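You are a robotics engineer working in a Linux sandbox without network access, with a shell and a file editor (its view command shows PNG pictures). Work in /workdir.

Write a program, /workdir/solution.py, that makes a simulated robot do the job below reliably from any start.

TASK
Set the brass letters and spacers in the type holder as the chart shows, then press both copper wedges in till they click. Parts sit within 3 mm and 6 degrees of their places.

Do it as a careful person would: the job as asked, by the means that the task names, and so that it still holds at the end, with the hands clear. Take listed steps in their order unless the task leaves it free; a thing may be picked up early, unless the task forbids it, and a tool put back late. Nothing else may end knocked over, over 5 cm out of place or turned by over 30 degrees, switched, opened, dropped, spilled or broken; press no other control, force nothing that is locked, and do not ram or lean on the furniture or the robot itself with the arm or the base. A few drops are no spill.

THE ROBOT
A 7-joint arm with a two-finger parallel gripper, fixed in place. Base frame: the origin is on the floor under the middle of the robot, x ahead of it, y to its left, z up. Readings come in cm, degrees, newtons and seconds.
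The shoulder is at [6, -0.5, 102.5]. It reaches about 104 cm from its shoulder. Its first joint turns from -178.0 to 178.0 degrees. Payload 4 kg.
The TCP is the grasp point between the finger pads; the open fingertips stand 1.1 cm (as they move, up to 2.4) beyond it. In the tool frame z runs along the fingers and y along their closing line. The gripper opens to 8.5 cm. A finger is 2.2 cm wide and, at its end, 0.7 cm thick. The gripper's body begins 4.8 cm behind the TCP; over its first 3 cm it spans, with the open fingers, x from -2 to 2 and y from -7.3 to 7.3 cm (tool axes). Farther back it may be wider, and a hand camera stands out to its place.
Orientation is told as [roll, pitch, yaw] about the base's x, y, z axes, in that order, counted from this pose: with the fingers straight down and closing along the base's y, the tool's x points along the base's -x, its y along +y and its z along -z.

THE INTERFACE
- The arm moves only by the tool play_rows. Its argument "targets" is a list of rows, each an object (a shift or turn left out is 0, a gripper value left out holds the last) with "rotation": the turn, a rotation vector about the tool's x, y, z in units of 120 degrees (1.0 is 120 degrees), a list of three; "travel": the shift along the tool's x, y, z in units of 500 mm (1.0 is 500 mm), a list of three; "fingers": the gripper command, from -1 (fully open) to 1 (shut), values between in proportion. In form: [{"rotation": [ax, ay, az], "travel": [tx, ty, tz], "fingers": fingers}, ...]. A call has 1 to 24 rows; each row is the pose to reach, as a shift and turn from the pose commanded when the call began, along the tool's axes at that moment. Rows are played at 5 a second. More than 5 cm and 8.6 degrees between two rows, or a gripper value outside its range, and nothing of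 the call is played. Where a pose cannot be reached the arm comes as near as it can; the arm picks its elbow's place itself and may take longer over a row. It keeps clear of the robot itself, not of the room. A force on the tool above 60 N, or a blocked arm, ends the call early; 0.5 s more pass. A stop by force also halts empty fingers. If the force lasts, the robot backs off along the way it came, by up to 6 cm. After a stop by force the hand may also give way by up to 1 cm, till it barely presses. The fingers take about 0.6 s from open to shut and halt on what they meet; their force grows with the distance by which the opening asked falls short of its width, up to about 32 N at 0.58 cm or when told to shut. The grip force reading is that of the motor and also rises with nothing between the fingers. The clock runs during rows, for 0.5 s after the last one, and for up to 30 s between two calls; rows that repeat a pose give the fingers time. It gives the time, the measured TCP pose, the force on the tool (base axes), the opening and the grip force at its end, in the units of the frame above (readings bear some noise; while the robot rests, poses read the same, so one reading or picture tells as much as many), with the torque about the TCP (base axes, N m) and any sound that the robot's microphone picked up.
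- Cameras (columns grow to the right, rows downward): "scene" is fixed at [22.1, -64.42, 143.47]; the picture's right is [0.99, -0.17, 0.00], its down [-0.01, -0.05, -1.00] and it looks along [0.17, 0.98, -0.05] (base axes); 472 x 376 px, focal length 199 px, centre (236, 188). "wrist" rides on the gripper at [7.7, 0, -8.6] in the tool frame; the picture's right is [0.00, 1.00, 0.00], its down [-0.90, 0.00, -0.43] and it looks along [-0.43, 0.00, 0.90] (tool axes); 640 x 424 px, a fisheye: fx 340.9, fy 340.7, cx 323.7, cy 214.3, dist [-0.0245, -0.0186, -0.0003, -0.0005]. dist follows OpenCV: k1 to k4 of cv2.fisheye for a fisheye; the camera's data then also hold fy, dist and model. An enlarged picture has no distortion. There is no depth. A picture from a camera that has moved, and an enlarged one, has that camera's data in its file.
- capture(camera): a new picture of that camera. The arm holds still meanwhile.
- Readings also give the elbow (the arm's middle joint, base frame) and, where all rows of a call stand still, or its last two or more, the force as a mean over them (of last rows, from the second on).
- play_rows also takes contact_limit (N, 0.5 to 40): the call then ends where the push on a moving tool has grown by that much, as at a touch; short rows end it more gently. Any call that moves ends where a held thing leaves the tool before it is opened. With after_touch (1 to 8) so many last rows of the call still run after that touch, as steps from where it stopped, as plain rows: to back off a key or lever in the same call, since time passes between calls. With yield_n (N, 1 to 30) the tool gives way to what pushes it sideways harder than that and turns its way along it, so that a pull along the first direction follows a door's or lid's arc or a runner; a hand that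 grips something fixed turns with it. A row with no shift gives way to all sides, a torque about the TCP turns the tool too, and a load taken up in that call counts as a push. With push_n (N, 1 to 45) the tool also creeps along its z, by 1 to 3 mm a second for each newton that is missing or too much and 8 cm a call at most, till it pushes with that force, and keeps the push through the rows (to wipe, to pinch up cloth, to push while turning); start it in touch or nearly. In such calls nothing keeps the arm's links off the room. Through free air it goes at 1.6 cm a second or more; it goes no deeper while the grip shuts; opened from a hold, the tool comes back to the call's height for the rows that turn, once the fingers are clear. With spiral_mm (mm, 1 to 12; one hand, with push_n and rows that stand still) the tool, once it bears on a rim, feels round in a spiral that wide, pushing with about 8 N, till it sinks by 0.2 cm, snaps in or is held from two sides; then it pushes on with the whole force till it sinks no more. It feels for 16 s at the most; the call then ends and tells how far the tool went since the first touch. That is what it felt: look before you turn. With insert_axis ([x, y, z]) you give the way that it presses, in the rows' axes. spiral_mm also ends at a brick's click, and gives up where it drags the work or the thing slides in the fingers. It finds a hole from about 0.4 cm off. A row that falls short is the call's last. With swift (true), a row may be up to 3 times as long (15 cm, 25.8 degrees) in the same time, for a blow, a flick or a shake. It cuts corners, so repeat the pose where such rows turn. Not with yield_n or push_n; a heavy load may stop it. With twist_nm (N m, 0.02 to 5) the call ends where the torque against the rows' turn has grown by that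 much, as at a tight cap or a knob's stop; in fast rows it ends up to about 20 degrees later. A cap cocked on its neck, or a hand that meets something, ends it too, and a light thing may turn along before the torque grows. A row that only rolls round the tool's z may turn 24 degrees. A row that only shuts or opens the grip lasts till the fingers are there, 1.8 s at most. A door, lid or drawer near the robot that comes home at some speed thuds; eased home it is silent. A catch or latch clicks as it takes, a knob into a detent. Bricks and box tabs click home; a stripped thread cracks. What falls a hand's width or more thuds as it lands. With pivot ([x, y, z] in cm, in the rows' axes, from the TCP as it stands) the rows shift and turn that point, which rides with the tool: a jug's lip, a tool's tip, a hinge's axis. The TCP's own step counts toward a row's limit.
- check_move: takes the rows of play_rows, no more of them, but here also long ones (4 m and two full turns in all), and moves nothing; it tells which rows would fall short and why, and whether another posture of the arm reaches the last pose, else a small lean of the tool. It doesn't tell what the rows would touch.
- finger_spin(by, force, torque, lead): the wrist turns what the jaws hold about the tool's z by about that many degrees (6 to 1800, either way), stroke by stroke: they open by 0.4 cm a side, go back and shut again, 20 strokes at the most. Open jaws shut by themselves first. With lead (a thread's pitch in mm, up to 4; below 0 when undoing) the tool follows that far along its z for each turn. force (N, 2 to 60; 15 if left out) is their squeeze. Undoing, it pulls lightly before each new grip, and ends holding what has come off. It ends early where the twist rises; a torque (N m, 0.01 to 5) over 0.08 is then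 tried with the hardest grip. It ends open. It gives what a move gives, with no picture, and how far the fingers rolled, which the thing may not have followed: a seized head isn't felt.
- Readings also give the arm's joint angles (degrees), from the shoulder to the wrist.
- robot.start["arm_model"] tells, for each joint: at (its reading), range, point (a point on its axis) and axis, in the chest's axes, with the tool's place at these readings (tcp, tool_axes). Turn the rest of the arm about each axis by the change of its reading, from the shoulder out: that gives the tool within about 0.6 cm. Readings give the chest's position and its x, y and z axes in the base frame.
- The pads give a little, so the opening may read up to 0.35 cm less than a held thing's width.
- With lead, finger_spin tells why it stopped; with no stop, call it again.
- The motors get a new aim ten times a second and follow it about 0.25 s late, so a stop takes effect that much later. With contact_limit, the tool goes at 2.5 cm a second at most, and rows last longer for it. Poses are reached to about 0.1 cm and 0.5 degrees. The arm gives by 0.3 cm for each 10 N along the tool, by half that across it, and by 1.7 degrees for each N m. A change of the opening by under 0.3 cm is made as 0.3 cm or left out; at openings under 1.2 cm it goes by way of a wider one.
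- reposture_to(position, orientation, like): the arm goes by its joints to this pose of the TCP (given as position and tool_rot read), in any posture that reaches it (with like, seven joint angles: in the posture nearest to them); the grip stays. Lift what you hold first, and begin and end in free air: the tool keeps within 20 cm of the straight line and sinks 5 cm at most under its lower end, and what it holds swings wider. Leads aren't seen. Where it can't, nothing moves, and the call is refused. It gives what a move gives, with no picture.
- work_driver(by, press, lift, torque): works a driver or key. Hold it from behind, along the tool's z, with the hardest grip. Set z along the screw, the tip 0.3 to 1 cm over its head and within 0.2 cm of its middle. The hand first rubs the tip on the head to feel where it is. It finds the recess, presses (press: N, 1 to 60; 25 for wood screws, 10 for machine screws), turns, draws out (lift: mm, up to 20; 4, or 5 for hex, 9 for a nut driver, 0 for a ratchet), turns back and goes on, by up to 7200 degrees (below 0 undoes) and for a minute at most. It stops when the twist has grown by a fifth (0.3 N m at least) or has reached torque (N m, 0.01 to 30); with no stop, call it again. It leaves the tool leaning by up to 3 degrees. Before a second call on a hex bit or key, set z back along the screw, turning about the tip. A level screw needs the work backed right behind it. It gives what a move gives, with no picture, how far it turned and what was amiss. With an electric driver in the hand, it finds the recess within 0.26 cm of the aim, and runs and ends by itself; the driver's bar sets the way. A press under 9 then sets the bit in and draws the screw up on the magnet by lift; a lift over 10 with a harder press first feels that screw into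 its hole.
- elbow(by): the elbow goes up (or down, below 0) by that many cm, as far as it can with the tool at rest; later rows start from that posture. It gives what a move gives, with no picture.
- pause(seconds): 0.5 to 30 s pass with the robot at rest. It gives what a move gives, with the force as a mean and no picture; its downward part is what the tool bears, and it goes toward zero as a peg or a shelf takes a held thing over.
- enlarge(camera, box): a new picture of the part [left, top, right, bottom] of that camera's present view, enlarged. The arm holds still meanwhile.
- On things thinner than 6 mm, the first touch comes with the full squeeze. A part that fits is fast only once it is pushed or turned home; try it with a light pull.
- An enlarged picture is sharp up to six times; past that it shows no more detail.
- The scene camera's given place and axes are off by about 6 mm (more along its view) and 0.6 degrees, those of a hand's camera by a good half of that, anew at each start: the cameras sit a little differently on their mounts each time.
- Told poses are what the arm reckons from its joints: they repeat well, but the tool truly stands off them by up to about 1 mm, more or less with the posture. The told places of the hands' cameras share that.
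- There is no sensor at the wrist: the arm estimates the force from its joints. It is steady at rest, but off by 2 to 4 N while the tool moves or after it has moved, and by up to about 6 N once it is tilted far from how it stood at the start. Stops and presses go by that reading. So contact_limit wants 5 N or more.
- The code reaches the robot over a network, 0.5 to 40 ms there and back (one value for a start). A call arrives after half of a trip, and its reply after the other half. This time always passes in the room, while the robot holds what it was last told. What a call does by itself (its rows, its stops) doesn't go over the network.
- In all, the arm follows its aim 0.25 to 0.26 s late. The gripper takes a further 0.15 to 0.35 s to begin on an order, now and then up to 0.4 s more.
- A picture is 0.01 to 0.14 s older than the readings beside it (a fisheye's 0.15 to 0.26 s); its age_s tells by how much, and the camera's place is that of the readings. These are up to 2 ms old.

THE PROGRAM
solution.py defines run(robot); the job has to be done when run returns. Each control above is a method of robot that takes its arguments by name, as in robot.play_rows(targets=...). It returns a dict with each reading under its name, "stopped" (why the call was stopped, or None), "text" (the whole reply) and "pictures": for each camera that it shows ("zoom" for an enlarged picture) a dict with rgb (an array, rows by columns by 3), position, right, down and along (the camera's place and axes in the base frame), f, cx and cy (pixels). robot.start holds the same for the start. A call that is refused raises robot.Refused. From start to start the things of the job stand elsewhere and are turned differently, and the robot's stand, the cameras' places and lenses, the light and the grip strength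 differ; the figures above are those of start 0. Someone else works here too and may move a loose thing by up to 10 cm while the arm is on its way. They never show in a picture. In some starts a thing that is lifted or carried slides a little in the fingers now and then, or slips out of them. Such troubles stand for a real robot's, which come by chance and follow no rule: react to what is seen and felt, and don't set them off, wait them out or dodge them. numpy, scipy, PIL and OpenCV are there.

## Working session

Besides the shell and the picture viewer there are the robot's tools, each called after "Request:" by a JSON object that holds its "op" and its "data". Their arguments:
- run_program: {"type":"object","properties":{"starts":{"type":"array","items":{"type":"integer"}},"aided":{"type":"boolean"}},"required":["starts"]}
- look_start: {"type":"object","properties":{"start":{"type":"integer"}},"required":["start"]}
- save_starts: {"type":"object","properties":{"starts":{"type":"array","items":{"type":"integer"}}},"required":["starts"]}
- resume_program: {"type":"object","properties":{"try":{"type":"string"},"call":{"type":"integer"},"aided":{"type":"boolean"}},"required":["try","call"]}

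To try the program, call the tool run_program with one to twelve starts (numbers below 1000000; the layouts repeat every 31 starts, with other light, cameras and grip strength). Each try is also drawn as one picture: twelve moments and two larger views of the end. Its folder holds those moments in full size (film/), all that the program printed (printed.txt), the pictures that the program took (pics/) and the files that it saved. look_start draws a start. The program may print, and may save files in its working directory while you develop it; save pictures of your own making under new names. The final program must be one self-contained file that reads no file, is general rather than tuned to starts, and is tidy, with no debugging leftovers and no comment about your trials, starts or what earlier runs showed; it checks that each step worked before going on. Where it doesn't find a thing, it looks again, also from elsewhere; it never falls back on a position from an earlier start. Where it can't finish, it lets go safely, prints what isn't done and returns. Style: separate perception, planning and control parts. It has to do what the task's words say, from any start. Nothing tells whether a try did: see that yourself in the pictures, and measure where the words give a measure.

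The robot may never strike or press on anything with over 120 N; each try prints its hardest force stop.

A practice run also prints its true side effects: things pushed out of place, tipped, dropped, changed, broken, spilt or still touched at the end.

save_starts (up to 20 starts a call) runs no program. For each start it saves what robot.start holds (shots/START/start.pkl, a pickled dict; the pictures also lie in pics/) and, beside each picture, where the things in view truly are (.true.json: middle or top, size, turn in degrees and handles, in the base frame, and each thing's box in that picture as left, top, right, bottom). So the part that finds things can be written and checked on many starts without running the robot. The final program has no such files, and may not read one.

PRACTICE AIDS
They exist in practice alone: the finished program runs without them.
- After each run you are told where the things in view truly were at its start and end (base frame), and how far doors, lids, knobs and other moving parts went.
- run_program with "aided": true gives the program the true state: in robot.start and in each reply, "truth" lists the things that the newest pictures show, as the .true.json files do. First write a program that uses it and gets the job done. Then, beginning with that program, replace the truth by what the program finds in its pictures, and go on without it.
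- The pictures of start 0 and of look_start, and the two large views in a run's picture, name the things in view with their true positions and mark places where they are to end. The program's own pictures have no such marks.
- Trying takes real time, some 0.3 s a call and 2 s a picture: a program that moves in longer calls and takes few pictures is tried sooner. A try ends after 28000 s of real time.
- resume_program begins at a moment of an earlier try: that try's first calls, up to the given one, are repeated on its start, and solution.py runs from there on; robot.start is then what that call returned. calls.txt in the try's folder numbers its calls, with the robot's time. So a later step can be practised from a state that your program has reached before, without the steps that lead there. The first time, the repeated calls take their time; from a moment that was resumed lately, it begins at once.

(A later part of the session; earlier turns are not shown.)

```bash
cd /workdir && cat src/b1_view.py src/b2_find.py
```

```text
# ======================================================================================
# Perception
# ======================================================================================


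class View:
    """A picture with its camera. The camera's axes are right, down and along."""

    def __init__(self, rgb, camera, f, centre, dist=None, screens=()):
        self.rgb, self.camera, self.dist = rgb, camera, dist
        self.f, self.centre = np.array(f, float), np.array(centre, float)
        self.screens = list(screens)

    @staticmethod
    def of_picture(picture, screens=()):
        axes = np.array([picture["right"], picture["down"], picture["along"]], float).T
        camera = Pose(np.array(picture["position"], float), Rotation.from_matrix(axes).as_matrix())
        dist = picture["dist"] if picture.get("model") == "fisheye" else None
        f = (picture["f"], picture.get("fy", picture["f"]))
        centre = (picture["cx"] - PIXEL_MIDDLE, picture["cy"] - PIXEL_MIDDLE)
        return View(np.asarray(picture["rgb"], np.float32), camera, f, centre, dist, screens)

    def remounted(self, tool, error):
        """The same picture, with the camera moved on the tool by the mount's error."""
        step = np.concatenate([tool.R @ error[:3], tool.R @ error[3:]])
        return View(self.rgb, self.camera.nudged(step), self.f, self.centre, self.dist, self.screens)

    def _bend(self, angle):
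        return angle * (1 + sum(k * angle ** (2 * n + 2) for n, k in enumerate(self.dist)))

    def project(self, points):
        q = self.camera.local(points)
        if self.dist is None:
            return q[..., :2] / np.maximum(q[..., 2:], 1e-3) * self.f + self.centre
        radius = np.linalg.norm(q[..., :2], axis=-1, keepdims=True) + 1e-9
        angle = np.minimum(np.arctan2(radius, q[..., 2:]), 1.35)
        return q[..., :2] / radius * self._bend(angle) * self.f + self.centre

    def rays(self, pixels):
        q = (np.asarray(pixels, float) - self.centre) / self.f
        if self.dist is not None:
            radius = np.linalg.norm(q, axis=-1, keepdims=True) + 1e-9
            angles = np.linspace(0, 1.35, 200)
            q = q / radius * np.tan(np.interp(radius, self._bend(angles), angles))
        return np.concatenate([q, np.ones_like(q[..., :1])], axis=-1) @ self.camera.R.T

    def on_level(self, pixels, height):
        rays = self.rays(pixels)
        return self.camera.p + rays * (height - self.camera.p[2]) / np.minimum(rays[..., 2:], -1e-3)

    def scale(self, point):
        """Pixels for each cm at a point."""
        return self.f[0] / np.linalg.norm(point - self.camera.p)

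    def shows(self, points, hidden_by=(), margin=2):
        pixels = self.project(points)
        inside = np.all((pixels > margin) & (pixels < np.array(self.rgb.shape[1::-1]) - 1 - margin), axis=-1)
        if self.dist is not None:
            inside &= np.linalg.norm((pixels - self.centre) / self.f, axis=-1) < FISHEYE_FIELD
        for box in [*self.screens, *hidden_by]:
            inside &= ~box.hides(self.camera.p, points)
        return inside

    def sample(self, points, image=None):
        """The picture's values at a two-dimensional array of points."""
        pixels = self.project(points).astype(np.float32)
        image = self.rgb if image is None else image
        return cv2.remap(image, pixels, None, cv2.INTER_LINEAR, borderMode=cv2.BORDER_REPLICATE)

    def smoothed_to(self, point, scale):
        excess = self.scale(point) / scale
        return cv2.GaussianBlur(self.rgb, (0, 0), 0.45 * excess) if excess > 1.3 else self.rgb

    def rectify(self, frame, half, scale):
        """The frame's x-y plane as a picture (rows run along y), with the plane's points."""
        xs, ys = np.meshgrid(span(half[0], 1 / scale), span(half[1], 1 / scale))
        points = frame(np.stack([xs, ys, 0 * xs], axis=-1))
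        return self.sample(points, self.smoothed_to(frame.p, scale)), points

    def crop(self, point, half, scale):
        """A view without distortion that is centred on a point, at so many pixels for each cm."""
        along = (point - self.camera.p) / np.linalg.norm(point - self.camera.p)
        right = np.cross(self.camera.R[:, 1], along)
        right /= np.linalg.norm(right)
        axes = np.array([right, np.cross(along, right), along]).T
        rgb, points = self.rectify(Pose(point, axes), (half, half), scale)
        f, middle = scale * np.linalg.norm(point - self.camera.p), (len(rgb) - 1) / 2
        return View(rgb, Pose(self.camera.p, axes), (f, f), (middle, middle), None, self.screens)

    @cached_property
    def tones(self):
        """Log brightness and two boosted log colour ratios: steps in them mark edges."""
        red, green, blue = cv2.split(np.log(cv2.GaussianBlur(self.rgb, (0, 0), 0.9) + 12))
        return cv2.merge([(red + green + blue) / 3, 2.0 * (red - green), 1.2 * (green - blue)])

    @cached_property
    def edge_maps(self):
        """How much of an edge each pixel holds, for each of EDGE_BINS directions of its normal."""
        across = cv2.Sobel(self.tones, cv2.CV_32F, 1, 0, scale=1 / 8)
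        down = cv2.Sobel(self.tones, cv2.CV_32F, 0, 1, scale=1 / 8)
        xx, yy, xy = (np.sum(a * b, axis=-1) for a, b in ((across, across), (down, down), (across, down)))
        size = np.sqrt(xx + yy)
        direction = 0.5 * np.arctan2(2 * xy, xx - yy)
        amount = size / (size + 0.04)
        return np.array([amount * np.cos(direction - k * np.pi / EDGE_BINS) ** 8 for k in range(EDGE_BINS)])


PIXEL_MIDDLE = 0.5
FISHEYE_FIELD = 0.97
EDGE_BINS = 16


def edge_pieces(view, outline, pose, hidden_by=()):
    """The outline's pieces in view: middles in the thing's frame, pixels, half spans and normals."""
    seen = outline.seen(pose.local(view.camera.p))
    middle, reach = outline.middle[seen], outline.reach[seen]
    pixels = view.project(pose(middle))
    spans = view.project(pose(middle + reach)) - pixels
    length = np.linalg.norm(spans, axis=1)
    keep = view.shows(pose(middle), hidden_by) & (length > 0.2 * np.linalg.norm(reach, axis=1) * view.scale(pose.p))
    normals = spans[:, ::-1] * (1, -1) / (length[:, None] + 1e-9)
    return middle[keep], pixels[keep], spans[keep], normals[keep]


def search_outline(view, outline, poses, shifts, hidden_by=()):
    """Tries each pose with each shift; gives (score, pose) with the best shift of each pose."""
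    found = []
    for pose in poses:
        middle, _, spans, normals = edge_pieces(view, outline, pose, hidden_by)
        if len(middle) < 4:
            continue
        bins = np.round(np.arctan2(normals[:, 1], normals[:, 0]) / np.pi * EDGE_BINS).astype(int) % EDGE_BINS
        pixels = np.round(view.project(pose(middle)[None] + shifts[:, None])).astype(int)
        pixels = np.clip(pixels, 0, np.array(view.rgb.shape[1::-1]) - 1)
        weights = np.linalg.norm(spans, axis=1)
        scores = view.edge_maps[bins[None], pixels[..., 1], pixels[..., 0]] @ weights / weights.sum()
        best = int(np.argmax(scores))
        found.append((float(scores[best]), pose.shifted(shifts[best])))
    return sorted(found, key=lambda entry: -entry[0])


@dataclass
class EdgeMatches:
    """Points of an outline, where the picture has their edges, and how much each counts."""
    points: np.ndarray
    pixels: np.ndarray
    normals: np.ndarray
    lengths: np.ndarray
    strengths: np.ndarray

    @property
    def weights(self):
        return self.strengths / (self.strengths + 0.015) * self.lengths / self.lengths.max()

    def misses(self, view, pose):
        return np.sum((view.project(pose(self.points)) - self.pixels) * self.normals, axis=1)


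def match_edges(view, outline, pose, reach, hidden_by=()):
    """Seeks each piece's edge up to so many pixels to both sides of it."""
    middle, pixels, spans, normals = edge_pieces(view, outline, pose, hidden_by)
    if len(middle) < 4:
        return None
    steps = span(np.ceil(reach) + 2, 1.0)
    taps = np.linspace(-0.75, 0.75, 5)
    at = pixels[:, None, None] + spans[:, None, None] * taps[:, None, None] + normals[:, None, None] * steps[:, None]
    values = cv2.remap(view.tones, at.reshape(-1, len(steps), 2).astype(np.float32), None, cv2.INTER_LINEAR,
                       borderMode=cv2.BORDER_REPLICATE).reshape(len(middle), len(taps), len(steps), 3).mean(axis=1)
    slope = np.linalg.norm(values[:, 2:] - values[:, :-2], axis=-1) / 2
    before, here, after = slope[:, :-2], slope[:, 1:-1], slope[:, 2:]
    offsets = steps[2:-2]
    merit = np.sqrt(here) * ((here >= before) & (here > after)) * np.exp(-(offsets / reach) ** 2)
    rows, best = np.arange(len(middle)), np.argmax(merit, axis=1)
    before, here, after = before[rows, best], here[rows, best], after[rows, best]
    shift = offsets[best] + np.clip((after - before) / (2 * (2 * here - before - after) + 1e-9), -0.5, 0.5)
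    return EdgeMatches(middle, pixels + normals * shift[:, None], normals, np.linalg.norm(spans, axis=1),
                       here * (merit[rows, best] > 0))


def fit_outline(view, outline, pose, freedom, reach, hidden_by=(), axes=np.eye(3), tolerance=0.03):
    """Moves an outline onto the picture's edges.

    freedom: how far the pose may be off, as three shifts and three turns along the given axes.
    Gives the pose and the share of the outline that lies on edges, within the tolerance.
    """
    scale = view.scale(pose.p)
    basis = np.kron(np.eye(2), axes) * np.concatenate([freedom[:3], np.radians(freedom[3:])])
    tolerance = max(tolerance * scale, 0.9)
    amounts, fitted = np.zeros(6), pose
    for width in np.geomspace(max(reach * scale, 2.5 * tolerance), 2.5 * tolerance, 4):
        matches = match_edges(view, outline, fitted, width, hidden_by)
        if matches is None:
            return pose, 0.0
        slopes = np.array([matches.misses(view, pose.nudged(basis @ (amounts + 1e-3 * unit))) for unit in np.eye(6)])
        slopes = (slopes - matches.misses(view, fitted)).T / 1e-3
        for softness in (0.6, 0.35, 0.2):
            misses = matches.misses(view, fitted)
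            weights = matches.weights / (1 + (misses / (softness * width)) ** 2) ** 2 / tolerance ** 2
            weighted = slopes.T * weights
            amounts = amounts - np.linalg.solve(weighted @ slopes + np.eye(6), weighted @ misses + amounts)
            fitted = pose.nudged(basis @ amounts)
    agreement = np.exp(-(matches.misses(view, fitted) / (1.5 * tolerance)) ** 2)
    return fitted, float(matches.weights @ agreement / (matches.lengths.sum() / matches.lengths.max()))


def ramp(values, low, high):
    return np.clip((values - low) / (high - low), 0, 1)


def peaks(image, radius, least):
    """Rows and columns of an image's local maxima, the highest first."""
    disc = cv2.getStructuringElement(cv2.MORPH_ELLIPSE, (2 * radius + 1,) * 2)
    rows, columns = np.nonzero((image >= cv2.dilate(image, disc)) & (image > least))
    found = []
    for at in sorted(zip(rows, columns), key=lambda at: -image[at]):
        if all(np.hypot(at[0] - other[0], at[1] - other[1]) > radius for other in found):
            found.append(at)
    return found


class Palette:
    """Tells materials by colour. The bench's wood serves as the white balance."""
    WOOD = np.array([0.26, 0.33])

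    def __init__(self, view):
        self.cast = np.zeros(2)
        _, red, yellow = self.channels(view.rgb[::4, ::4])
        wooden = (red > 0.1) & (red < 0.42) & (yellow > 0.18) & (yellow < 0.55)
        if wooden.any():
            self.cast = np.array([np.median(red[wooden]), np.median(yellow[wooden])]) - self.WOOD

    def channels(self, rgb):
        """Log brightness, redness (log red to green) and yellowness (log green to blue)."""
        red, green, blue = np.moveaxis(np.log(np.asarray(rgb, np.float32) + 4), -1, 0)
        return (red + green) / 2, red - green - float(self.cast[0]), green - blue - float(self.cast[1])

    def grey(self, rgb):
        _, red, yellow = self.channels(rgb)
        return ramp(yellow, 0.22, 0.12) * ramp(np.abs(red - 0.02), 0.2, 0.12)

    def brass(self, rgb):
        _, red, yellow = self.channels(rgb)
        return ramp(yellow, 0.5, 0.7) * ramp(red - 0.45 * yellow, 0.25, 0.1)

    def copper(self, rgb):
        _, red, yellow = self.channels(rgb)
        return ramp(yellow, 0.35, 0.5) * ramp(red - 0.45 * yellow, 0.22, 0.35)

    def felt(self, rgb):
        _, red, yellow = self.channels(rgb)
        return ramp(red, -0.02, -0.1) * ramp(yellow, 0.05, 0.15)

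    def brown(self, rgb):
        return ramp(self.channels(rgb)[1], 0.32, 0.42)

    def metals(self, rgb):
        return {"brass": self.brass(rgb), "copper": self.copper(rgb), "steel": self.grey(rgb)}


def ground_under(view, height, half):
    """A level frame in the middle of what a view shows, not farther out than half the patch that is wanted."""
    offset = view.on_level(view.centre, height) - view.camera.p
    offset[:2] *= min(1.0, half / 2 / (np.hypot(*offset[:2]) + 1e-9))
    return Pose.level(view.camera.p + offset, 0)


def fit_holder(view, holder, play, twist, hidden_by=(), rise=0.05):
    """Finds the holder within so many cm and degrees of a guess. Gives its pose and the fit's quality."""
    coarse = view.crop(holder.p, 9 + play, 12)
    guesses = [Pose(holder.p, turn(UP, angle) @ holder.R) for angle in span(twist, 1.0)]
    found = search_outline(coarse, HOLDER_OUTLINE, guesses, grid(span(play, 0.1), span(play, 0.1)), hidden_by)
    if not found:
        return holder, 0.0
    return fit_outline(view, HOLDER_OUTLINE, found[0][1], np.array([0.3, 0.3, rise, 0, 0, 2]), 0.2, hidden_by)


def find_holder(view, palette, height, rise):
    """The holder in a wide view: a grey slab on a coloured ground, with a brown handle at one end."""
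    scale, best = 2, []
    rgb, points = view.rectify(ground_under(view, height, 40), (40, 40), scale)
    grey = np.where(view.shows(points), palette.grey(rgb), 0.4).astype(np.float32)
    cells = grid(span(11, 1 / scale), span(11, 1 / scale)).reshape(22 * scale + 1, -1, 3).transpose(1, 0, 2)
    for yaw in range(0, 180, 6):
        outside = (np.abs(Pose.level((0, 0, 0), yaw).local(cells)[..., :2]) - HOLDER_HALF).max(axis=-1)
        slab, ring = outside < -0.3, (outside > 1.2) & (outside < 3)
        response = cv2.filter2D(grey, -1, (slab / slab.sum() - ring / ring.sum()).astype(np.float32))
        at = np.unravel_index(np.argmax(response), response.shape)
        best.append((response[at], Pose.level(points[at], yaw)))
    contrast, holder = max(best, key=lambda entry: entry[0])
    if contrast < 0.35:
        return None
    holder, quality = fit_holder(view, holder, 1.5, 6, rise=rise)
    ends = [Pose(holder.p, turn(UP, angle) @ holder.R) for angle in (0, 180)]
    grips = [end(grid(np.linspace(9.5, HANDLE_END - 1, 9), (-0.3, 0, 0.3), (-0.5,)))[None] for end in ends]
    brown = [np.mean(palette.brown(view.sample(grip)) * view.shows(grip)) for grip in grips]
    return ends[int(np.argmax(brown))] if quality > 0.4 and abs(brown[0] - brown[1]) > 0.35 else None


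def calibrate_mount(shots, holder, height_known):
    """The wrist camera's mount error and the holder's pose, from (view, tool) pairs that show the holder."""
    error = np.zeros(6)
    for play in (2.0, 0.4):
        seen = []
        for view, tool in shots:
            mounted = view.remounted(tool, error)
            fitted, quality = fit_holder(mounted, holder, play, 3, rise=1.0)
            if quality > 0.5:
                seen.append((view, tool, match_edges(mounted, HOLDER_OUTLINE, fitted, 3)))
        if len(seen) < 4:
            return None

        def moved(x):
            return holder.nudged(np.array([x[6], x[7], 0.0 if height_known else x[8], 0, 0, x[9]]))

        def misses(x):
            found = [matches.misses(view.remounted(tool, x[:6]), moved(x)) * np.sqrt(matches.weights)
                     for view, tool, matches in seen]
            return np.concatenate([*found, x[:3] / 0.4, x[3:6] / 0.01, x[8:9]])

        solved = least_squares(misses, np.concatenate([error, np.zeros(4)]), loss="soft_l1", f_scale=0.5, x_scale="jac")
        error, holder = solved.x[:6], moved(solved.x)
    return (error, holder) if np.median(np.abs(solved.fun)) < 1.0 else None


def fit_chart(view, chart):
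    leaning = Pose(chart.p, turn(UP, chart.yaw) @ turn(EX, CHART_LEAN))
    return fit_outline(view, CHART_OUTLINE, leaning, np.array([1.0, 1.0, 1.0, 0.1, 0.1, 4]), 1.0, tolerance=0.06)


def find_chart(view, palette):
    """The chart in a wide view: the dark grey drawing that encloses the most yellow."""
    light = palette.channels(view.rgb)[0]
    grey, yellow = palette.grey(view.rgb) > 0.5, palette.brass(view.rgb) > 0.5
    drawings = []
    for level in np.arange(4.4, 5.2, 0.15):
        dark = cv2.morphologyEx((grey & (light < level)).astype(np.uint8), cv2.MORPH_OPEN, np.ones((5, 5), np.uint8))
        for contour in cv2.findContours(dark, cv2.RETR_EXTERNAL, cv2.CHAIN_APPROX_NONE)[0]:
            inside = cv2.fillPoly(np.zeros_like(dark), [contour], 1) > 0
            if inside.sum() > 1500 and yellow[inside].mean() > 0.05:
                drawings.append(contour[:, 0])
    ring = grid((-1, 1), (-1, 1))[[0, 1, 3, 2]] * (*HOLDER_HALF * CHART_SCALE, 0)
    found = []
    for contour in drawings:
        rays = view.rays(contour) @ view.camera.R
        corners = cv2.approxPolyN((1000 * rays[:, :2] / rays[:, 2:]).astype(np.float32), 4)[0].astype(float) / 1000
        for order in [np.roll(way, shift, axis=0) for way in (corners, corners[::-1]) for shift in range(4)]:
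            _, rotation, place = cv2.solvePnP(ring, order, np.eye(3), None, flags=cv2.SOLVEPNP_SQPNP)
            chart = view.camera @ Pose(place.ravel(), cv2.Rodrigues(rotation)[0])
            if angle_between(chart.R[2], turn(EX, CHART_LEAN)[2]) < 12:
                found.append(fit_chart(view, chart))
    chart, quality = max(found, key=lambda entry: entry[1], default=(None, 0.0))
    return chart if quality > 0.45 else None


GLYPH_SCALE = 16


def ink(rgb):
    """High where a picture of brass or yellow paper bears a dark stroke."""
    smooth = np.asarray(rgb, np.float32)
    return smooth[..., 2] - (smooth[..., 0] + smooth[..., 1]) / 2


def match_glyphs(view, frame, play, kinds, size=1.0):
    """For each kind (score, kind, place): where its glyph fits best near the frame's origin, in the x-y plane."""
    rgb, points = view.rectify(frame, (np.array([1.1, 0.9]) + play) * size, GLYPH_SCALE / size)
    image, found = ink(rgb), []
    for kind in kinds:
        glyph = kind.glyph(GLYPH_SCALE)
        _, score, _, (column, row) = cv2.minMaxLoc(cv2.matchTemplate(image, glyph, cv2.TM_CCOEFF_NORMED))
        found.append((score, kind, points[row + glyph.shape[0] // 2, column + glyph.shape[1] // 2]))
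    return sorted(found, key=lambda entry: -entry[0])


def read_chart(view, chart, palette):
    """The slots of both rows, each from the holder's closed end toward the handle, or None if unclear."""
    rows = []
    for y in CHANNEL_LINES:
        def metal_at(x):
            patch = chart(grid(x + span(0.3, 0.1), y + span(0.8, 0.1)) * CHART_SCALE)[None]
            shares = {metal: share.mean() for metal, share in palette.metals(view.sample(patch)).items()}
            shares["steel"] *= palette.channels(view.sample(patch))[0].mean() > ground + 0.25
            shares["brass"] *= 2
            return max(shares, key=shares.get) if max(shares.values()) > 0.5 else None

        ground = palette.channels(view.sample(chart(grid(span(4, 0.5)) * CHART_SCALE)[None]))[0].mean()
        slots, drawn, end = [], -CHANNEL_HALF[0], -CHANNEL_HALF[0]
        while end < CHANNEL_HALF[0] - 1 and (metal := metal_at(drawn + 0.7)):
            kind = KINDS_OF[metal][0]
            if metal == "brass":
                frames = [Pose(chart(np.array([drawn + kind.width / 2, y, 0]) * CHART_SCALE), chart.R) for kind in LETTERS]
                matches = [match_glyphs(view, frame, (0.15 - 1.1 + kind.width / 2, 0.15), [kind], CHART_SCALE)[0]
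                           for frame, kind in zip(frames, LETTERS)]
                score, kind, place = max(matches, key=lambda entry: entry[0])
                if score < 0.6:
                    return None
                drawn = chart.local(place)[0] / CHART_SCALE - kind.width / 2
            slots.append(Slot(kind, end + kind.width / 2, y))
            drawn, end = drawn + kind.width, end + kind.width
        if not slots or slots[-1].kind is not WEDGE or abs(end - CHANNEL_HALF[0]) > 0.4:
            return None
        rows.append(slots)
    return rows
```

```bash
cd /workdir && cat src/b3_parts.py src/b4_check.py
```

```text
def find_trays(views, palette, frame, half, floor):
    """Poses of the felt-lined trays on the patch of bench around a level frame."""
    scale, felt, weight = 3, 0.0, 1e-6
    for view in views:
        rgb, points = view.rectify(Pose.level((*frame.p[:2], floor + TRAY_FLOOR), frame.yaw), half, scale)
        sight = view.camera.p - points
        steep = view.shows(points) * (sight[..., 2] / np.linalg.norm(sight, axis=-1)) ** 6
        felt, weight = felt + steep * palette.felt(rgb), weight + steep
    felt = cv2.morphologyEx((felt / weight > 0.5).astype(np.uint8), cv2.MORPH_OPEN, np.ones((5, 5), np.uint8))
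    trays = []
    for contour in cv2.findContours(felt, cv2.RETR_EXTERNAL, cv2.CHAIN_APPROX_NONE)[0]:
        edge = points[contour[:, 0, 1], contour[:, 0, 0], :2].astype(np.float32)
        middle, sides, yaw = cv2.minAreaRect(edge)
        if np.all(np.abs(np.sort(sides)[::-1] / 2 - TRAY_HALF + TRAY_RIM_WIDTH) < 1.2):
            trays.append(Pose.level((*middle, floor), yaw + 90 * (sides[0] < sides[1])))
    return trays


SPOT_HEIGHT = 1.4


@dataclass(eq=False)
class Spot:
    """Something on the bench with the colour of one of the metals; part is set once it has been examined."""
    place: np.ndarray
    metal: str
    strength: float
    part: Part = None
    leaning: bool = False
    looks: int = 0


def find_spots(view, palette, frame, half, hidden_by, slab):
    """Blobs of a part's size that stand out from their surroundings in the colour of a metal, around a frame on the bench.

    slab is the holder's body: its grey is no sign of steel, but something much lighter on it is.
    """
    scale = 5
    rgb, points = view.rectify(frame.shifted(UP * SPOT_HEIGHT), half, scale)
    ground = view.camera.p + (points - view.camera.p) * (1 + SPOT_HEIGHT / (view.camera.p[2] - points[..., 2:]))
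    shown = view.shows(ground, hidden_by)
    here = np.array(palette.channels(cv2.GaussianBlur(rgb, (0, 0), 0.7)))
    light, red, yellow = here - np.array(palette.channels(cv2.medianBlur(rgb.astype(np.uint8), 6 * scale + 1)))
    pale = ramp(here[2], 0.28, 0.18) * ramp(np.abs(here[1] - 0.04), 0.24, 0.16)
    on_slab = slab.grown(0.6).hides(view.camera.p, ground)
    slab_light = np.median(here[0][on_slab & shown]) if np.any(on_slab & shown) else np.inf
    greyer = ramp(yellow, -0.05, -0.15) * ramp(light, -0.9, -0.5)
    standing_out = {
        "brass": palette.brass(rgb) * ramp(yellow, 0.15, 0.3),
        "copper": palette.copper(rgb) * ramp(red, 0.15, 0.3),
        "steel": pale * np.where(on_slab, ramp(here[0] - slab_light, 0.3, 0.45), np.maximum(greyer, ramp(light, 0.3, 0.5))),
    }
    radius = np.linalg.norm(grid(span(3.2, 1 / scale), span(3.2, 1 / scale)), axis=1).reshape(33, 33)
    core, ring = np.exp(-(radius / 0.7) ** 2 / 2), (radius > 2.2) & (radius < 3.2)
    kernels = {metal: core / core.sum() - (1.3 if metal == "steel" else 0.4) * ring / ring.sum() for metal in standing_out}
    blobs = np.array([cv2.filter2D((share * shown).astype(np.float32), -1, kernels[metal]) for metal, share in standing_out.items()])
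    strongest = blobs.max(axis=0)
    return [Spot(points[at], list(standing_out)[int(np.argmax(blobs[:, at[0], at[1]]))], float(strongest[at]))
            for at in peaks(strongest, 2 * scale, 0.2)]


LEVEL_FREEDOM = np.array([0.15, 0.15, 0.03, 0.5, 0.5, 3])
LEANING_FREEDOM = np.array([0.15, 0.15, 0.05, 6, 6, 4])


def face_share(view, palette, part):
    """How much of the part's upper face, as posed, has the colour of its metal."""
    axis = int(np.argmax(np.abs(part.pose.R[2])))
    points = grid(*[np.linspace(-0.85, 0.85, 7)] * 3) * part.kind.half
    points[:, axis] = part.kind.half[axis] * np.sign(part.pose.R[2, axis])
    points = part.pose(points)[None]
    shown = view.shows(points)
    return float(np.sum(palette.metals(view.sample(points))[part.kind.metal] * shown) / max(shown.sum(), 1))


def fit_part(view, part, hidden_by=(), freedom=LEVEL_FREEDOM):
    pose, quality = fit_outline(view, part.kind.outline, part.pose, freedom, 0.15, hidden_by)
    return Part(part.kind, pose), quality


def find_letter(view, place, floor, play, kinds=LETTERS, yaws=range(0, 360, 6)):
    """The upright letter whose glyph fits best near a place, with the score of that fit."""
    view = view.crop(np.array([place[0], place[1], floor + 2]), 2.2 + 1.5 * play, 1.5 * GLYPH_SCALE)
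    face = floor + LETTERS[0].height + GLYPH_RISE

    def best_of(place, yaws, play, kinds):
        return max(((*match_glyphs(view, Pose.level((*place[:2], face), yaw), np.full(2, play), kinds)[0], yaw)
                    for yaw in yaws), key=lambda entry: entry[0])

    _, kind, place, yaw = best_of(place, yaws, play, kinds)
    score, kind, place, yaw = best_of(place, yaw + span(4, 1), 0.15, kinds)
    return Part.resting(kind, turn(UP, yaw), place, floor), score


def find_block(view, palette, place, floor, play, kinds, rests, hidden_by, freedom=LEVEL_FREEDOM):
    """Blocks whose edges fit near a place, among some kinds and ways of resting: (part, quality), the best first."""
    coarse = view.crop(np.array([place[0], place[1], floor + 1]), 2.2 + play, 18)
    shifts, tried = grid(span(play, 0.07), span(play, 0.07)), []
    for kind, rest in itertools.product(kinds, rests):
        poses = [Part.resting(kind, turn(UP, yaw) @ rest, place, floor).pose for yaw in range(0, 180, 5)]
        found = search_outline(coarse, kind.outline, poses, shifts, hidden_by)
        across = [entry for entry in found if abs(wrap(level_heading(entry[1]) - level_heading(found[0][1]), 180)) > 45]
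        tried += [(score, Part(kind, pose)) for score, pose in found[:1] + across[:1]]
    fits = []
    for _, part in sorted(tried, key=lambda entry: -entry[0])[:6]:
        for way in (part, part.reversed()) if part.lying else (part,):
            fitted, quality = fit_part(view, way, hidden_by, freedom)
            fits.append((fitted, quality * ramp(face_share(view, palette, fitted), 0.2, 0.6)))
    return sorted(fits, key=lambda entry: -entry[1])


def head_frame(part):
    return Pose(part.pose(UP * (part.kind.height / 2 + GLYPH_RISE)), part.pose.R)


def glyph_score(view, part, play=0.15):
    """How well the part's head, as posed, shows its glyph."""
    return match_glyphs(view, head_frame(part), np.full(2, play), [part.kind])[0][0]


def identify_part(view, palette, place, metal, floor, hidden_by):
    """The part of that metal which rests on the floor near a place, with a quality between 0 and 1."""
    rests = RESTING_TURNS
    if metal == "brass":
        part, quality = fit_part(view, find_letter(view, place, floor, 1.0)[0], hidden_by)
        score = glyph_score(view, part)
        if score > 0.72 and quality > 0.55:
            return part, (score + quality) / 2
        rests = RESTING_TURNS[1:]
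    fits = find_block(view, palette, place, floor, 1.0, KINDS_OF[metal], rests, hidden_by)
    return fits[0] if fits else (None, 0.0)


def identify_leaning_part(view, palette, place, metal, floor, hidden_by):
    """The same for a part that rests on an edge and leans on something."""
    leans = [turn(axis, angle) for axis in (EX, EY) for angle in (-35, -20, 20, 35)]
    rests = [lean @ rest for lean in leans for rest in RESTING_TURNS[:3]]
    fits = find_block(view, palette, place, floor, 1.0, KINDS_OF[metal][-1:], rests, hidden_by, LEANING_FREEDOM)
    return fits[0] if fits else (None, 0.0)


def head_evidence(view, palette, part, hidden_by):
    """Above zero where the picture agrees with which end is the part's head, below zero where it is the other end."""
    evidence = 0.0
    for sign, way in ((1, part), (-1, part.reversed())):
        way, quality = fit_part(view, way, hidden_by)
        evidence += sign * quality
        if part.kind.strokes and angle_between(way.pose.R[:, 2], view.camera.p - way.pose.p) < 70:
            face = way.pose(grid(span(0.5, 0.05), span(0.7, 0.05), (way.kind.height / 2,)))[None]
            shown = view.shows(face, hidden_by)
            if shown.mean() > 0.4:
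                evidence += sign * np.clip(2 * (0.85 - palette.brass(view.sample(face))[shown].mean()), -0.3, 0.3)
    return float(evidence)


def track_part(view, palette, part, hidden_by):
    """The part again, if it rests within some millimetres and degrees of where it was."""
    guesses = [Pose(part.pose.p, turn(UP, angle) @ part.pose.R) for angle in span(12, 3)]
    found = search_outline(view.crop(part.pose.p, 3, 22), part.kind.outline, guesses,
                           grid(span(0.6, 0.05), span(0.6, 0.05)), hidden_by)
    fits = [fit_part(view, Part(part.kind, pose), hidden_by, np.array([0.15, 0.15, 0, 0, 0, 3]))
            for pose in [part.pose] + [pose for _, pose in found[:1]]]
    part, quality = max(fits, key=lambda entry: entry[1])
    looks_right = glyph_score(view, part) if part.upright and part.kind.strokes else face_share(view, palette, part)
    TRACE("track", part.kind.name, round(quality, 2), round(looks_right, 2))
    return part if quality > 0.55 and looks_right > 0.5 else None


def fit_held(view, tool, part):
    """The part between the pads, where it can shift and turn only in their plane; None if it isn't made out."""
    def fitted(pose, freedom):
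        pose, quality = fit_outline(view, part.kind.outline, pose, np.array(freedom), 0.2, axes=tool.R, tolerance=0.025)
        found = Part(part.kind, pose)
        return found, (quality + glyph_score(view, found, 0.06)) / 2 if part.kind.strokes else quality

    guesses = [Pose(part.pose.p, turn(tool.R[:, 1], angle) @ part.pose.R) for angle in span(32, 4)]
    shifts = grid(span(0.9, 0.04), (0.0,), span(0.9, 0.1)) @ tool.R.T
    starts = search_outline(view.crop(part.pose.p, 3, 30), part.kind.outline, guesses, shifts)[:4]
    slid = [fitted(pose, [0.2, 0, 0.15, 0, 3, 0]) for pose in [part.pose] + [pose for _, pose in starts]]
    steady, quality = fitted(part.pose, [0.2, 0, 0.01, 0, 0.3, 0])
    found, best = max([(steady, quality + 0.1), *slid], key=lambda entry: entry[1])
    TRACE("held", part.kind.name, "steady %.2f" % quality, "slid %.2f" % max(q for _, q in slid),
          tool.R.T @ (found.pose.p - part.pose.p), round(angle_between(found.pose.R[:, 2], part.pose.R[:, 2]), 1))
    return found if best > 0.6 else None


def find_seated(view, palette, holder, slot, near, play, hidden_by):
    """Where along its channel the slot's part sits, or None if none sits there straight and all the way down.

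    The view has to look across the channel: a part that stands too high then seems to stand beside it.
    """
    part = slot.part_at(holder, near)
    if slot.kind.strokes:
        head = head_frame(part)
        frames = [Pose(head.p, turn(UP, angle) @ head.R) for angle in span(3, 1.5)]
        score, _, place = max((match_glyphs(view, frame, np.array([play, 0.5]), [slot.kind])[0] for frame in frames),
                              key=lambda entry: entry[0])
        seen = score > 0.65
    else:
        shifts = grid(span(play, 0.04), span(0.5, 0.04)) @ holder.R.T
        found = search_outline(view.crop(part.pose.p, 2 + play, 25), slot.kind.head_outline, [part.pose], shifts, hidden_by)
        if not found:
            return None
        pose, score = fit_outline(view, slot.kind.head_outline, found[0][1], np.array([0.1, 0.1, 0, 0, 0, 1]), 0.1, hidden_by)
        place, seen = pose.p, score > 0.5 and face_share(view, palette, Part(slot.kind, pose)) > 0.6
    x, y, _ = holder.local(place)
    SEAT.append("%s %.2f %+.2f %+.2f" % (slot.kind.name[:2], score, x - slot.x, y - slot.y))
    return float(x) if seen and abs(y - slot.y) < 0.2 else None
```

```bash
cd /workdir && cat src/c_plan.py
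```

```text
# ======================================================================================
# Planning
# ======================================================================================

CRUISE = 4.5
WORK_AREA = np.array([(-62.0, -32.0), (44.0, 4.0)])
CLUTTER_LINE, CLUTTER_HEIGHT = 7.0, 20.0


@dataclass
class Bench:
    """What is known of the workplace. seated maps each filled slot to where its part sits along the channel."""
    holder: Pose
    chart: Pose
    trays: list = field(default_factory=list)
    spots: list = field(default_factory=list)
    seated: dict = field(default_factory=dict)

    @property
    def floor(self):
        return self.holder.p[2] - HOLDER_HEIGHT

    @property
    def frame(self):
        """On the bench under the chart, with x along the chart and y toward the clutter behind it."""
        return Pose.level((*self.chart.p[:2], self.floor), self.chart.yaw)

    def covers(self, place):
        at = self.frame.local(place)[:2]
        return bool(np.all((at > WORK_AREA[0]) & (at < WORK_AREA[1])))

    def floors(self, place, doubt):
        """The heights on which a part may rest if its middle lies within some doubt of a place."""
        at = np.abs(self.holder.local(place)[:2])
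        beside_holder = (at - HOLDER_HALF).max()
        beside_channel = (np.abs(at - (0, CHANNEL_LINES[0])) - CHANNEL_HALF + 0.6).max()
        beside_felt = min([(np.abs(tray.local(place)[:2]) - TRAY_HALF + TRAY_RIM_WIDTH / 2).max() for tray in self.trays],
                          default=np.inf)
        levels = ((0.0, min(beside_holder, beside_felt) > -doubt), (TRAY_FLOOR, beside_felt < doubt),
                  (HOLDER_HEIGHT, beside_holder < doubt), (HOLDER_HEIGHT - CHANNEL_DEPTH, beside_channel < doubt))
        return [self.floor + height for height, possible in levels if possible]

    def chart_box(self):
        left, bottom, right, top = CHART_SHEET
        return Box.between((left - 0.3, bottom, -8), (right + 0.3, top + 0.3, 0.3), self.chart)

    def fixtures(self):
        rims = []
        for tray, side in itertools.product(self.trays, (-1, 1)):
            x, y = TRAY_HALF * side
            rims += [Box.between((x, y, 0), (-x, y - side * TRAY_RIM_WIDTH, TRAY_RIM_HEIGHT), tray),
                     Box.between((x, y, 0), (x - side * TRAY_RIM_WIDTH, -y, TRAY_RIM_HEIGHT), tray)]
        clutter = Box.between((-90, CLUTTER_LINE, 0), (60, 60, CLUTTER_HEIGHT), self.frame)
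        return [*holder_boxes(self.holder), self.chart_box(), clutter, *rims]

    def seated_boxes(self, but=None):
        return [slot.part_at(self.holder, x).box for slot, x in self.seated.items() if slot is not but]

    def known_boxes(self, but=None):
        return self.seated_boxes() + [spot.part.box for spot in self.spots if spot.part and spot is not but]

    def loose_boxes(self, but=None):
        """All that stands about: the known parts, and a guess for each spot that is likely to be one."""
        guessed = [spot for spot in self.spots if spot is not but and not spot.part and (spot.metal != "steel" or not spot.looks)]
        return self.known_boxes(but) + [Box(Pose.level(spot.place, 0), np.array([1.3, 1.3, 1.4])) for spot in guessed]

    def obstacles(self, but=None):
        felts = [Box.between((*-TRAY_HALF, -1), (*TRAY_HALF, TRAY_FLOOR), tray) for tray in self.trays]
        return Obstacles(self.fixtures() + felts + self.loose_boxes(but), self.floor)

    def room(self, places, but=None):
        """For places on the bench: how far each lies within the outermost things, and how far from the nearest part."""
        ring = grid((-1, 1), (-1, 1))
        things = [box.corners() for box in holder_boxes(self.holder)] + [tray(ring * (*TRAY_HALF, 0)) for tray in self.trays]
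        things += [self.chart(grid(CHART_SHEET[::2], CHART_SHEET[1:2]))] + [[spot.place] for spot in self.spots if spot.part]
        sides = ConvexHull(np.vstack(things)[:, :2]).equations
        inside = -(places[..., :2] @ sides[:, :2].T + sides[:, 2]).max(axis=-1)
        parts = np.array([box.pose.p[:2] for box in self.loose_boxes(but)] + [(np.inf, np.inf)])
        return inside, np.linalg.norm(places[..., None, :2] - parts, axis=-1).min(axis=-1)

    def row_end(self, y):
        return max([x + slot.kind.width / 2 for slot, x in self.seated.items() if slot.y == y], default=-CHANNEL_HALF[0])

    def add_spots(self, found):
        """Takes in the spots that are new, and sharper sightings of those that are not examined yet."""
        for spot in (spot for spot in found if self.covers(spot.place)):
            same = min(self.spots, key=lambda other: level_distance(other.place, spot.place), default=None)
            if same is None or level_distance(same.place, spot.place) > (1.6 if same.part else 2.6):
                self.spots.append(spot)
            elif not same.part and not same.looks and spot.strength > same.strength:
                same.place, same.metal, same.strength = spot.place, spot.metal, spot.strength


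class Obstacles:
    def __init__(self, boxes, floor):
        self.boxes, self.floor = boxes, floor
        self.corners = np.array([box.corners() for box in boxes])
        self.low, self.high = self.corners.min(axis=1), self.corners.max(axis=1)

    def clearance(self, tool, opening, load=None, enough=1.5):
        """The least distance of the hand and its load from anything, but no more than what is enough."""
        points = tool(hand_points(opening, load))
        least = min(enough, points[:, 2].min() - self.floor)
        points = points[points[:, 2] < self.high[:, 2].max() + enough]
        near = np.all((points > self.low[:, None] - enough) & (points < self.high[:, None] + enough), axis=-1)
        for index in np.flatnonzero(near.any(axis=1)):
            least = min(least, self.boxes[index].distance(points[near[index]]).min())
        corners = tool.local(self.corners.reshape(-1, 3))
        return min(least, *(block.distance(corners).min() for block in hand_blocks(opening)))


class Reach:
    """Which tool poses the arm takes with its elbow up and its wrist bent down, away from limits and singular postures."""
    UPPER_ARM, FOREARM, HAND = 42.07, 31.43, 30.95

    def __init__(self, start):
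        base, shoulder = start["arm_model"]["point"][:2]
        self.shoulder = Pose(np.array(start["chest position"]), np.array(start["chest axes"]).T)((*base[:2], shoulder[2]))

    def facing(self, place):
        """The tool's yaw at which the camera points away from the robot and the last joint is in its middle."""
        return heading(place - self.shoulder) - 180

    def distance(self, place):
        return level_distance(place, self.shoulder)

    def joints(self, tool):
        """The seven joint angles of such a posture, and the wrist's place from the shoulder."""
        wrist = tool.p - self.HAND * tool.R[:, 2] - self.shoulder
        length = min(np.linalg.norm(wrist), self.UPPER_ARM + self.FOREARM - 0.01)
        outward = wrist / np.linalg.norm(wrist)
        side = np.cross(UP, outward) / np.hypot(*outward[:2])
        along = (self.UPPER_ARM ** 2 - self.FOREARM ** 2 + length ** 2) / (2 * length)
        elbow = outward * along + np.cross(outward, side) * np.sqrt(max(self.UPPER_ARM ** 2 - along ** 2, 0))
        forearm = (outward * length - elbow) / self.FOREARM
        swing = heading((tool.R[:, 2] @ np.cross(side, forearm), -tool.R[:, 2] @ side))
        angles = (heading(wrist), heading((elbow[2], elbow @ np.cross(side, UP))), 0.0, angle_between(elbow, forearm),
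                  swing, angle_between(forearm, tool.R[:, 2]), heading(forearm @ tool.R))
        return np.array(angles), wrist

    def allows(self, tool, slack=0.0):
        angles, wrist = self.joints(tool)
        swing, bend, roll = np.abs(angles[4:])
        return bool(np.linalg.norm(wrist) < 71.5 + slack and np.hypot(*wrist[:2]) > 22 - 3 * slack and angles[3] < 135 + 5 * slack
                    and swing < 115 + 15 * slack and 24 - 8 * slack < bend < 110 + 4 * slack and roll < 150 + 12 * slack)


@dataclass(frozen=True, eq=False)
class Move:
    """A way to take a part: load is the part in the tool's frame, goal where to put it unless it goes into the holder."""
    load: Part
    opening: float
    tool: Pose
    goal: Part = None

    def tool_for(self, part):
        return part.pose @ self.load.pose.inverse()


def pad_cover(load, opening):
    """The area in which a pad bears on the held part."""
    across = int(np.argmax(np.abs(load.pose.R[1])))
    half = load.kind.half * (np.arange(3) != across)
    face = load.pose(grid(*[np.linspace(-0.9, 0.9, 9) if size else (0.0,) for size in half]) * half)
    covered = (np.abs(face[:, 0]) < PAD_HALF_WIDTH) & (face[:, 2] < tip_length(opening))
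    return covered.mean() * 4 * np.prod(half[half > 0])


def grip_width(load):
    return float(2 * np.abs(load.pose.R[1]) @ load.kind.half)


class Planner:
    SHIFTING_TILTS = (0, 15, 25, 33, 41, 49, 57, -15, -27)
    TURNING_TILTS = (57, -33, 52, -38, 62, -28)
    TIP_OVER_FOOT = CHANNEL_DEPTH + 0.2
    ENTRY_GAP = 0.6
    ENTRY_LIFT = CRUISE - HOLDER_HEIGHT + CHANNEL_DEPTH

    def __init__(self, reach, bench):
        self.reach, self.bench = reach, bench

    def hover(self, tool, opening, load=None, level=CRUISE):
        """The tool, raised till it passes over all that stands on the bench."""
        lowest = (hand_points(opening, load) @ tool.R[2]).min() + tool.p[2]
        return tool.shifted(UP * max(0.0, self.bench.floor + level - lowest))

    def viewpoints(self, target, distance, yaws, tilts, opening=FULL_OPENING, load=None):
        """Tool poses from which the camera has a point in the middle of its picture."""
        obstacles = self.bench.obstacles()
        for tilt, yaw in itertools.product(tilts, yaws):
            R = tool_pose(target, yaw, tilt).R
            tool = Pose(target - R @ (CAMERA_PLACE + CAMERA_AXIS * distance), R)
            if self.reach.allows(tool) and obstacles.clearance(tool, opening, load) > 1.2:
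                yield tool

    def path(self, start, roll, goal, opening, load):
        """Poses that lead from start to goal over everything, or None. roll is the last joint's angle at the start."""
        obstacles = self.bench.obstacles()
        first, last = (np.array([*tool.p, *tool_angles(tool)]) for tool in (start, goal))
        turned = self.reach.joints(goal)[0][6] - roll + wrap(self.reach.facing(goal.p) - self.reach.facing(start.p))
        last[3] = first[3] + turned + wrap(last[3] - first[3] - turned)
        steps = (2.5, 6.0) if load else (3.8, 7.0)
        needed = min(1.0, *(obstacles.clearance(self.hover(tool, opening, load), opening, load) - 0.1 for tool in (start, goal)))
        for level, via in self.detours(start.p, goal.p, bool(load)):
            for keys in self.key_poses(first, via, last):
                sweep = [tool_pose(key[:3], *key[3:]) for key in interpolate(keys, *steps)]
                sweep = [self.hover(tool, opening, load, level) for tool in sweep]
                if (all(self.reach.allows(tool, 1.0) for tool in sweep[1:])
                        and np.all(np.abs(np.diff([self.reach.joints(tool)[0][4:] for tool in sweep], axis=0)) < 45)
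                        and all(obstacles.clearance(tool, opening, load) >= needed for tool in sweep)):
                    return [*[sweep[0]] * 2 * bool(sweep[0].p[2] > start.p[2] + 0.3), *sweep[1:], goal]
        return None

    def detours(self, start, goal, loaded):
        """Heights and points to pass, the best first. A load is kept away from the bench's edges and from other parts."""
        frame = self.bench.frame
        ends = frame.local([start, goal])[:, 0]
        vias = np.vstack([(start + goal) / 2, frame(grid(np.arange(ends.min() - 6, ends.max() + 9, 6), (-7, -12, -17, -22, -27)))])
        shares = np.linspace(0, 1, 12)[:, None, None]
        costs = 0.0
        for end in (start, goal):
            inside, free = self.bench.room(end + (vias - end) * shares)
            risk = loaded * (2 * ramp(inside, 4, 0) + 3 * ramp(free, 3.5, 1.5))
            costs = costs + np.linalg.norm((vias - end)[:, :2], axis=1) * (1 + risk.mean(axis=0))
        costs[0] -= 2
        choices = [(cost + 4 * extra, CRUISE + extra, via) for cost, via in zip(costs, vias) for extra in (0, 4, 9)]
        return [choice[1:] for choice in sorted(choices, key=lambda choice: choice[0])]

    def key_poses(self, first, via, last):
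        """Two ways through a point: turning all along, or turning there with the fingers straight down."""
        before, after = level_distance(first, via), level_distance(via, last)
        middle = first + (last - first) * (before + 1) / (before + after + 2)
        middle[:2] = via[:2]
        yield [first, middle, last]
        yaws = [end[3] + wrap(self.reach.facing(via) - self.reach.facing(end[:3])) for end in (first, last)]
        yield [first, *(np.array([*middle[:3], yaw, 0.0]) for yaw in yaws), last]

    def workable(self, tool, width, obstacles, load=None):
        """The widest of some openings with which the hand can come down to a pose, or None."""
        if self.reach.allows(tool) and self.reach.allows(self.hover(tool, width, load)):
            for extra in (1.6, 1.1, 0.7):
                if obstacles.clearance(tool, round(width + extra, 1)) > 0.2:
                    return round(width + extra, 1)
        return None

    def entry(self, slot):
        """Where along its channel a part is let down: a little clear of the row, or in the middle of the last gap."""
        end = self.bench.row_end(slot.y)
        return end + slot.kind.width / 2 + min(self.ENTRY_GAP, (CHANNEL_HALF[0] - end - slot.kind.width) / 2)

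    def insertion(self, part, slot, obstacles):
        """A grasp from above that can set an upright part in its slot. The pads keep clear of the part before it."""
        if not part.upright or part.kind is not slot.kind:
            return None
        moves = []
        grip = np.array([PAD_HALF_WIDTH + 0.1 - part.kind.width / 2, 0,
                         self.TIP_OVER_FOOT + tip_length(PART_DEPTH) - part.kind.height / 2])
        for spin, side in itertools.product((0, 180) if part.kind.reversible else (0,), (0, 180)):
            pose = Pose.level(part.pose.p, part.pose.yaw + spin)
            tool = tool_pose(pose(grip), pose.yaw + side)
            move = Move(Part(part.kind, tool.inverse() @ pose), self.workable(tool, PART_DEPTH, obstacles), tool)
            over_slot = move.tool_for(slot.part_at(self.bench.holder, self.entry(slot), self.ENTRY_LIFT))
            if move.opening and self.reach.allows(over_slot) and obstacles.clearance(over_slot, 3.0) > 1:
                rolls = [self.reach.joints(pose)[0][6] for pose in (tool, over_slot)]
                moves.append((abs(rolls[0] - rolls[1]) + abs(rolls[0]) - 200 * move.opening - 100 * (side == 180), move))
        return min(moves, key=lambda entry: entry[0])[1] if moves else None

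    def grasps(self, part, obstacles, tilts):
        """Grasps on two upright faces of a part: those with much pad on it and with the earlier of the tilts first."""
        floor, options = part.pose.p[2] - part.half_height, []
        for axis, side in itertools.product(np.flatnonzero(np.abs(part.pose.R[2]) < 0.3), (-90, 90)):
            closing = part.pose.R[:, axis]
            pose = Pose(part.pose.p, Rotation.align_vectors([closing * (1, 1, 0)], [closing])[0].as_matrix() @ part.pose.R)
            yaw, width = heading(closing) + side, 2 * part.kind.half[axis]
            for tilt, ahead, height in itertools.product(tilts, (0, -0.3, 0.3, -0.8, 0.8), (0.35, 0.75, 1.25)):
                tip = part.pose.p + turn(UP, yaw)[:, 0] * ahead
                tip[2] = floor + height + PAD_HALF_WIDTH * abs(np.sin(np.radians(tilt)))
                R = tool_pose(tip, yaw, tilt).R
                tool = Pose(tip - R[:, 2] * tip_length(width), R)
                load = Part(part.kind, tool.inverse() @ pose)
                cover = pad_cover(load, width)
                if cover > 0.7:
                    options.append((min(cover, 1.8) - 0.15 * tilts.index(tilt) - abs(ahead) / 5, tool, load, width))
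        for _, tool, load, width in sorted(options, key=lambda entry: -entry[0]):
            if opening := self.workable(tool, width, obstacles, load):
                yield Move(load, opening, tool)

    @staticmethod
    def resting_tilts(load):
        """The tool's tilts at which its load can rest flat on a floor, each with how upright it then is, from -1 to 1."""
        axis, found = load.pose.R[:, int(np.argmin(np.abs(load.pose.R[1])))], []
        for tilt in wrap(-heading((axis[2], axis[0])), 90) + np.array([-90, 0, 90]):
            up = tool_pose(UP, 0, tilt).R[2]
            clearance = (hand_points(round(grip_width(load), 1)) @ up).min() - (load.box.corners() @ up).min()
            if -42 < tilt < 66 and clearance > 0.28:
                found.append((tilt, round(up @ load.pose.R[:, 2])))
        return found

    def free_places(self, near, but=None):
        """Places to put a part down, with their floors' heights: roomy, well on the bench and in easy reach."""
        places = self.bench.frame(grid(*(np.arange(low, high, 1.5) for low, high in WORK_AREA.T)))
        inside, free = self.bench.room(places, but)
        free = np.min([free - 1, *(box.distance(places + UP * 0.7) for box in self.bench.fixtures())], axis=0)
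        radius = np.linalg.norm((places - self.reach.shoulder)[:, :2], axis=1)
        costs = (0.15 * np.linalg.norm((places - near)[:, :2], axis=1) + 0.05 * np.linalg.norm(places - self.bench.holder.p, axis=1)
                 - np.minimum(free, 5) - np.minimum(inside, 5) + 0.5 * np.maximum(np.abs(radius - 52) - 7, 0))
        chosen = []
        for index in np.argsort(costs):
            place = places[index]
            if free[index] > 2.2 and inside[index] > 2 and all(level_distance(place, other) > 4 for other, _ in chosen):
                chosen.append((place, self.bench.floors(place, 1e-6)[0]))
                if len(chosen) == 8:
                    break
        return chosen

    def placements(self, load, tilt, places, obstacles):
        """Ways to leave the load at one of some places."""
        for (place, floor), angle in itertools.product(places, (90, -90, 60, -60, 120, -120, 30, -30, 0)):
            R = tool_pose(place, self.reach.facing(place) + angle, tilt).R
            goal = Part.resting(load.kind, R @ load.pose.R, place, floor)
            if (self.workable(goal.pose @ load.pose.inverse(), grip_width(load), obstacles, load) or 0) > grip_width(load) + 1:
                yield goal

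    def turnings(self, part, obstacles):
        """Grasps with which a part can be put down more upright than it is, each with the tool's tilt for that."""
        before = round(part.pose.R[2, 2])
        for move in self.grasps(part, obstacles, self.TURNING_TILTS):
            yield from ((move, tilt) for tilt, upright in self.resting_tilts(move.load) if upright > before)

    def shifts(self, part, obstacles):
        """Grasps with which a part can be put down elsewhere, no less upright than it is."""
        before = round(part.pose.R[2, 2])
        for move in self.grasps(part, obstacles, self.SHIFTING_TILTS):
            yield from ((move, tilt) for tilt, upright in self.resting_tilts(move.load) if upright >= before)

    def next_move(self, spot, slot):
        """What brings a part nearer to its slot: setting it, else turning it up, else putting it where that can be done.

        With no slot, the part is only put out of the way.
        """
        part, obstacles = spot.part, self.bench.obstacles(spot)
        if slot and not spot.leaning and (move := self.insertion(part, slot, obstacles)):
            return move

        def leads_on(goal):
            if not slot:
                return True
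            if goal.upright:
                return self.insertion(Part(slot.kind, goal.pose), slot, obstacles)
            return next(self.turnings(goal, obstacles), None)

        places = self.free_places(part.pose.p, spot)
        ways = [self.shifts(part, obstacles)]
        if slot and not part.upright:
            ways.insert(0, self.turnings(part, obstacles))
        for options in ways:
            for move, tilt in itertools.islice(options, 24):
                goals = itertools.islice(self.placements(move.load, tilt, places, obstacles), 18)
                if goal := next(filter(leads_on, goals), None):
                    return Move(move.load, move.opening, move.tool, goal)
        return None


def interpolate(keys, step, angle_step):
    """Rows of x, y, z, yaw and tilt that lead through some such keys in steps no longer than those given."""
    rows = [keys[0]]
    for start, end in zip(keys, keys[1:]):
        count = np.ceil(max(np.linalg.norm((end - start)[:3]) / step, np.linalg.norm((end - start)[3:]) / angle_step, 1))
        rows += list(np.linspace(start, end, int(count) + 1)[1:])
    return rows
```

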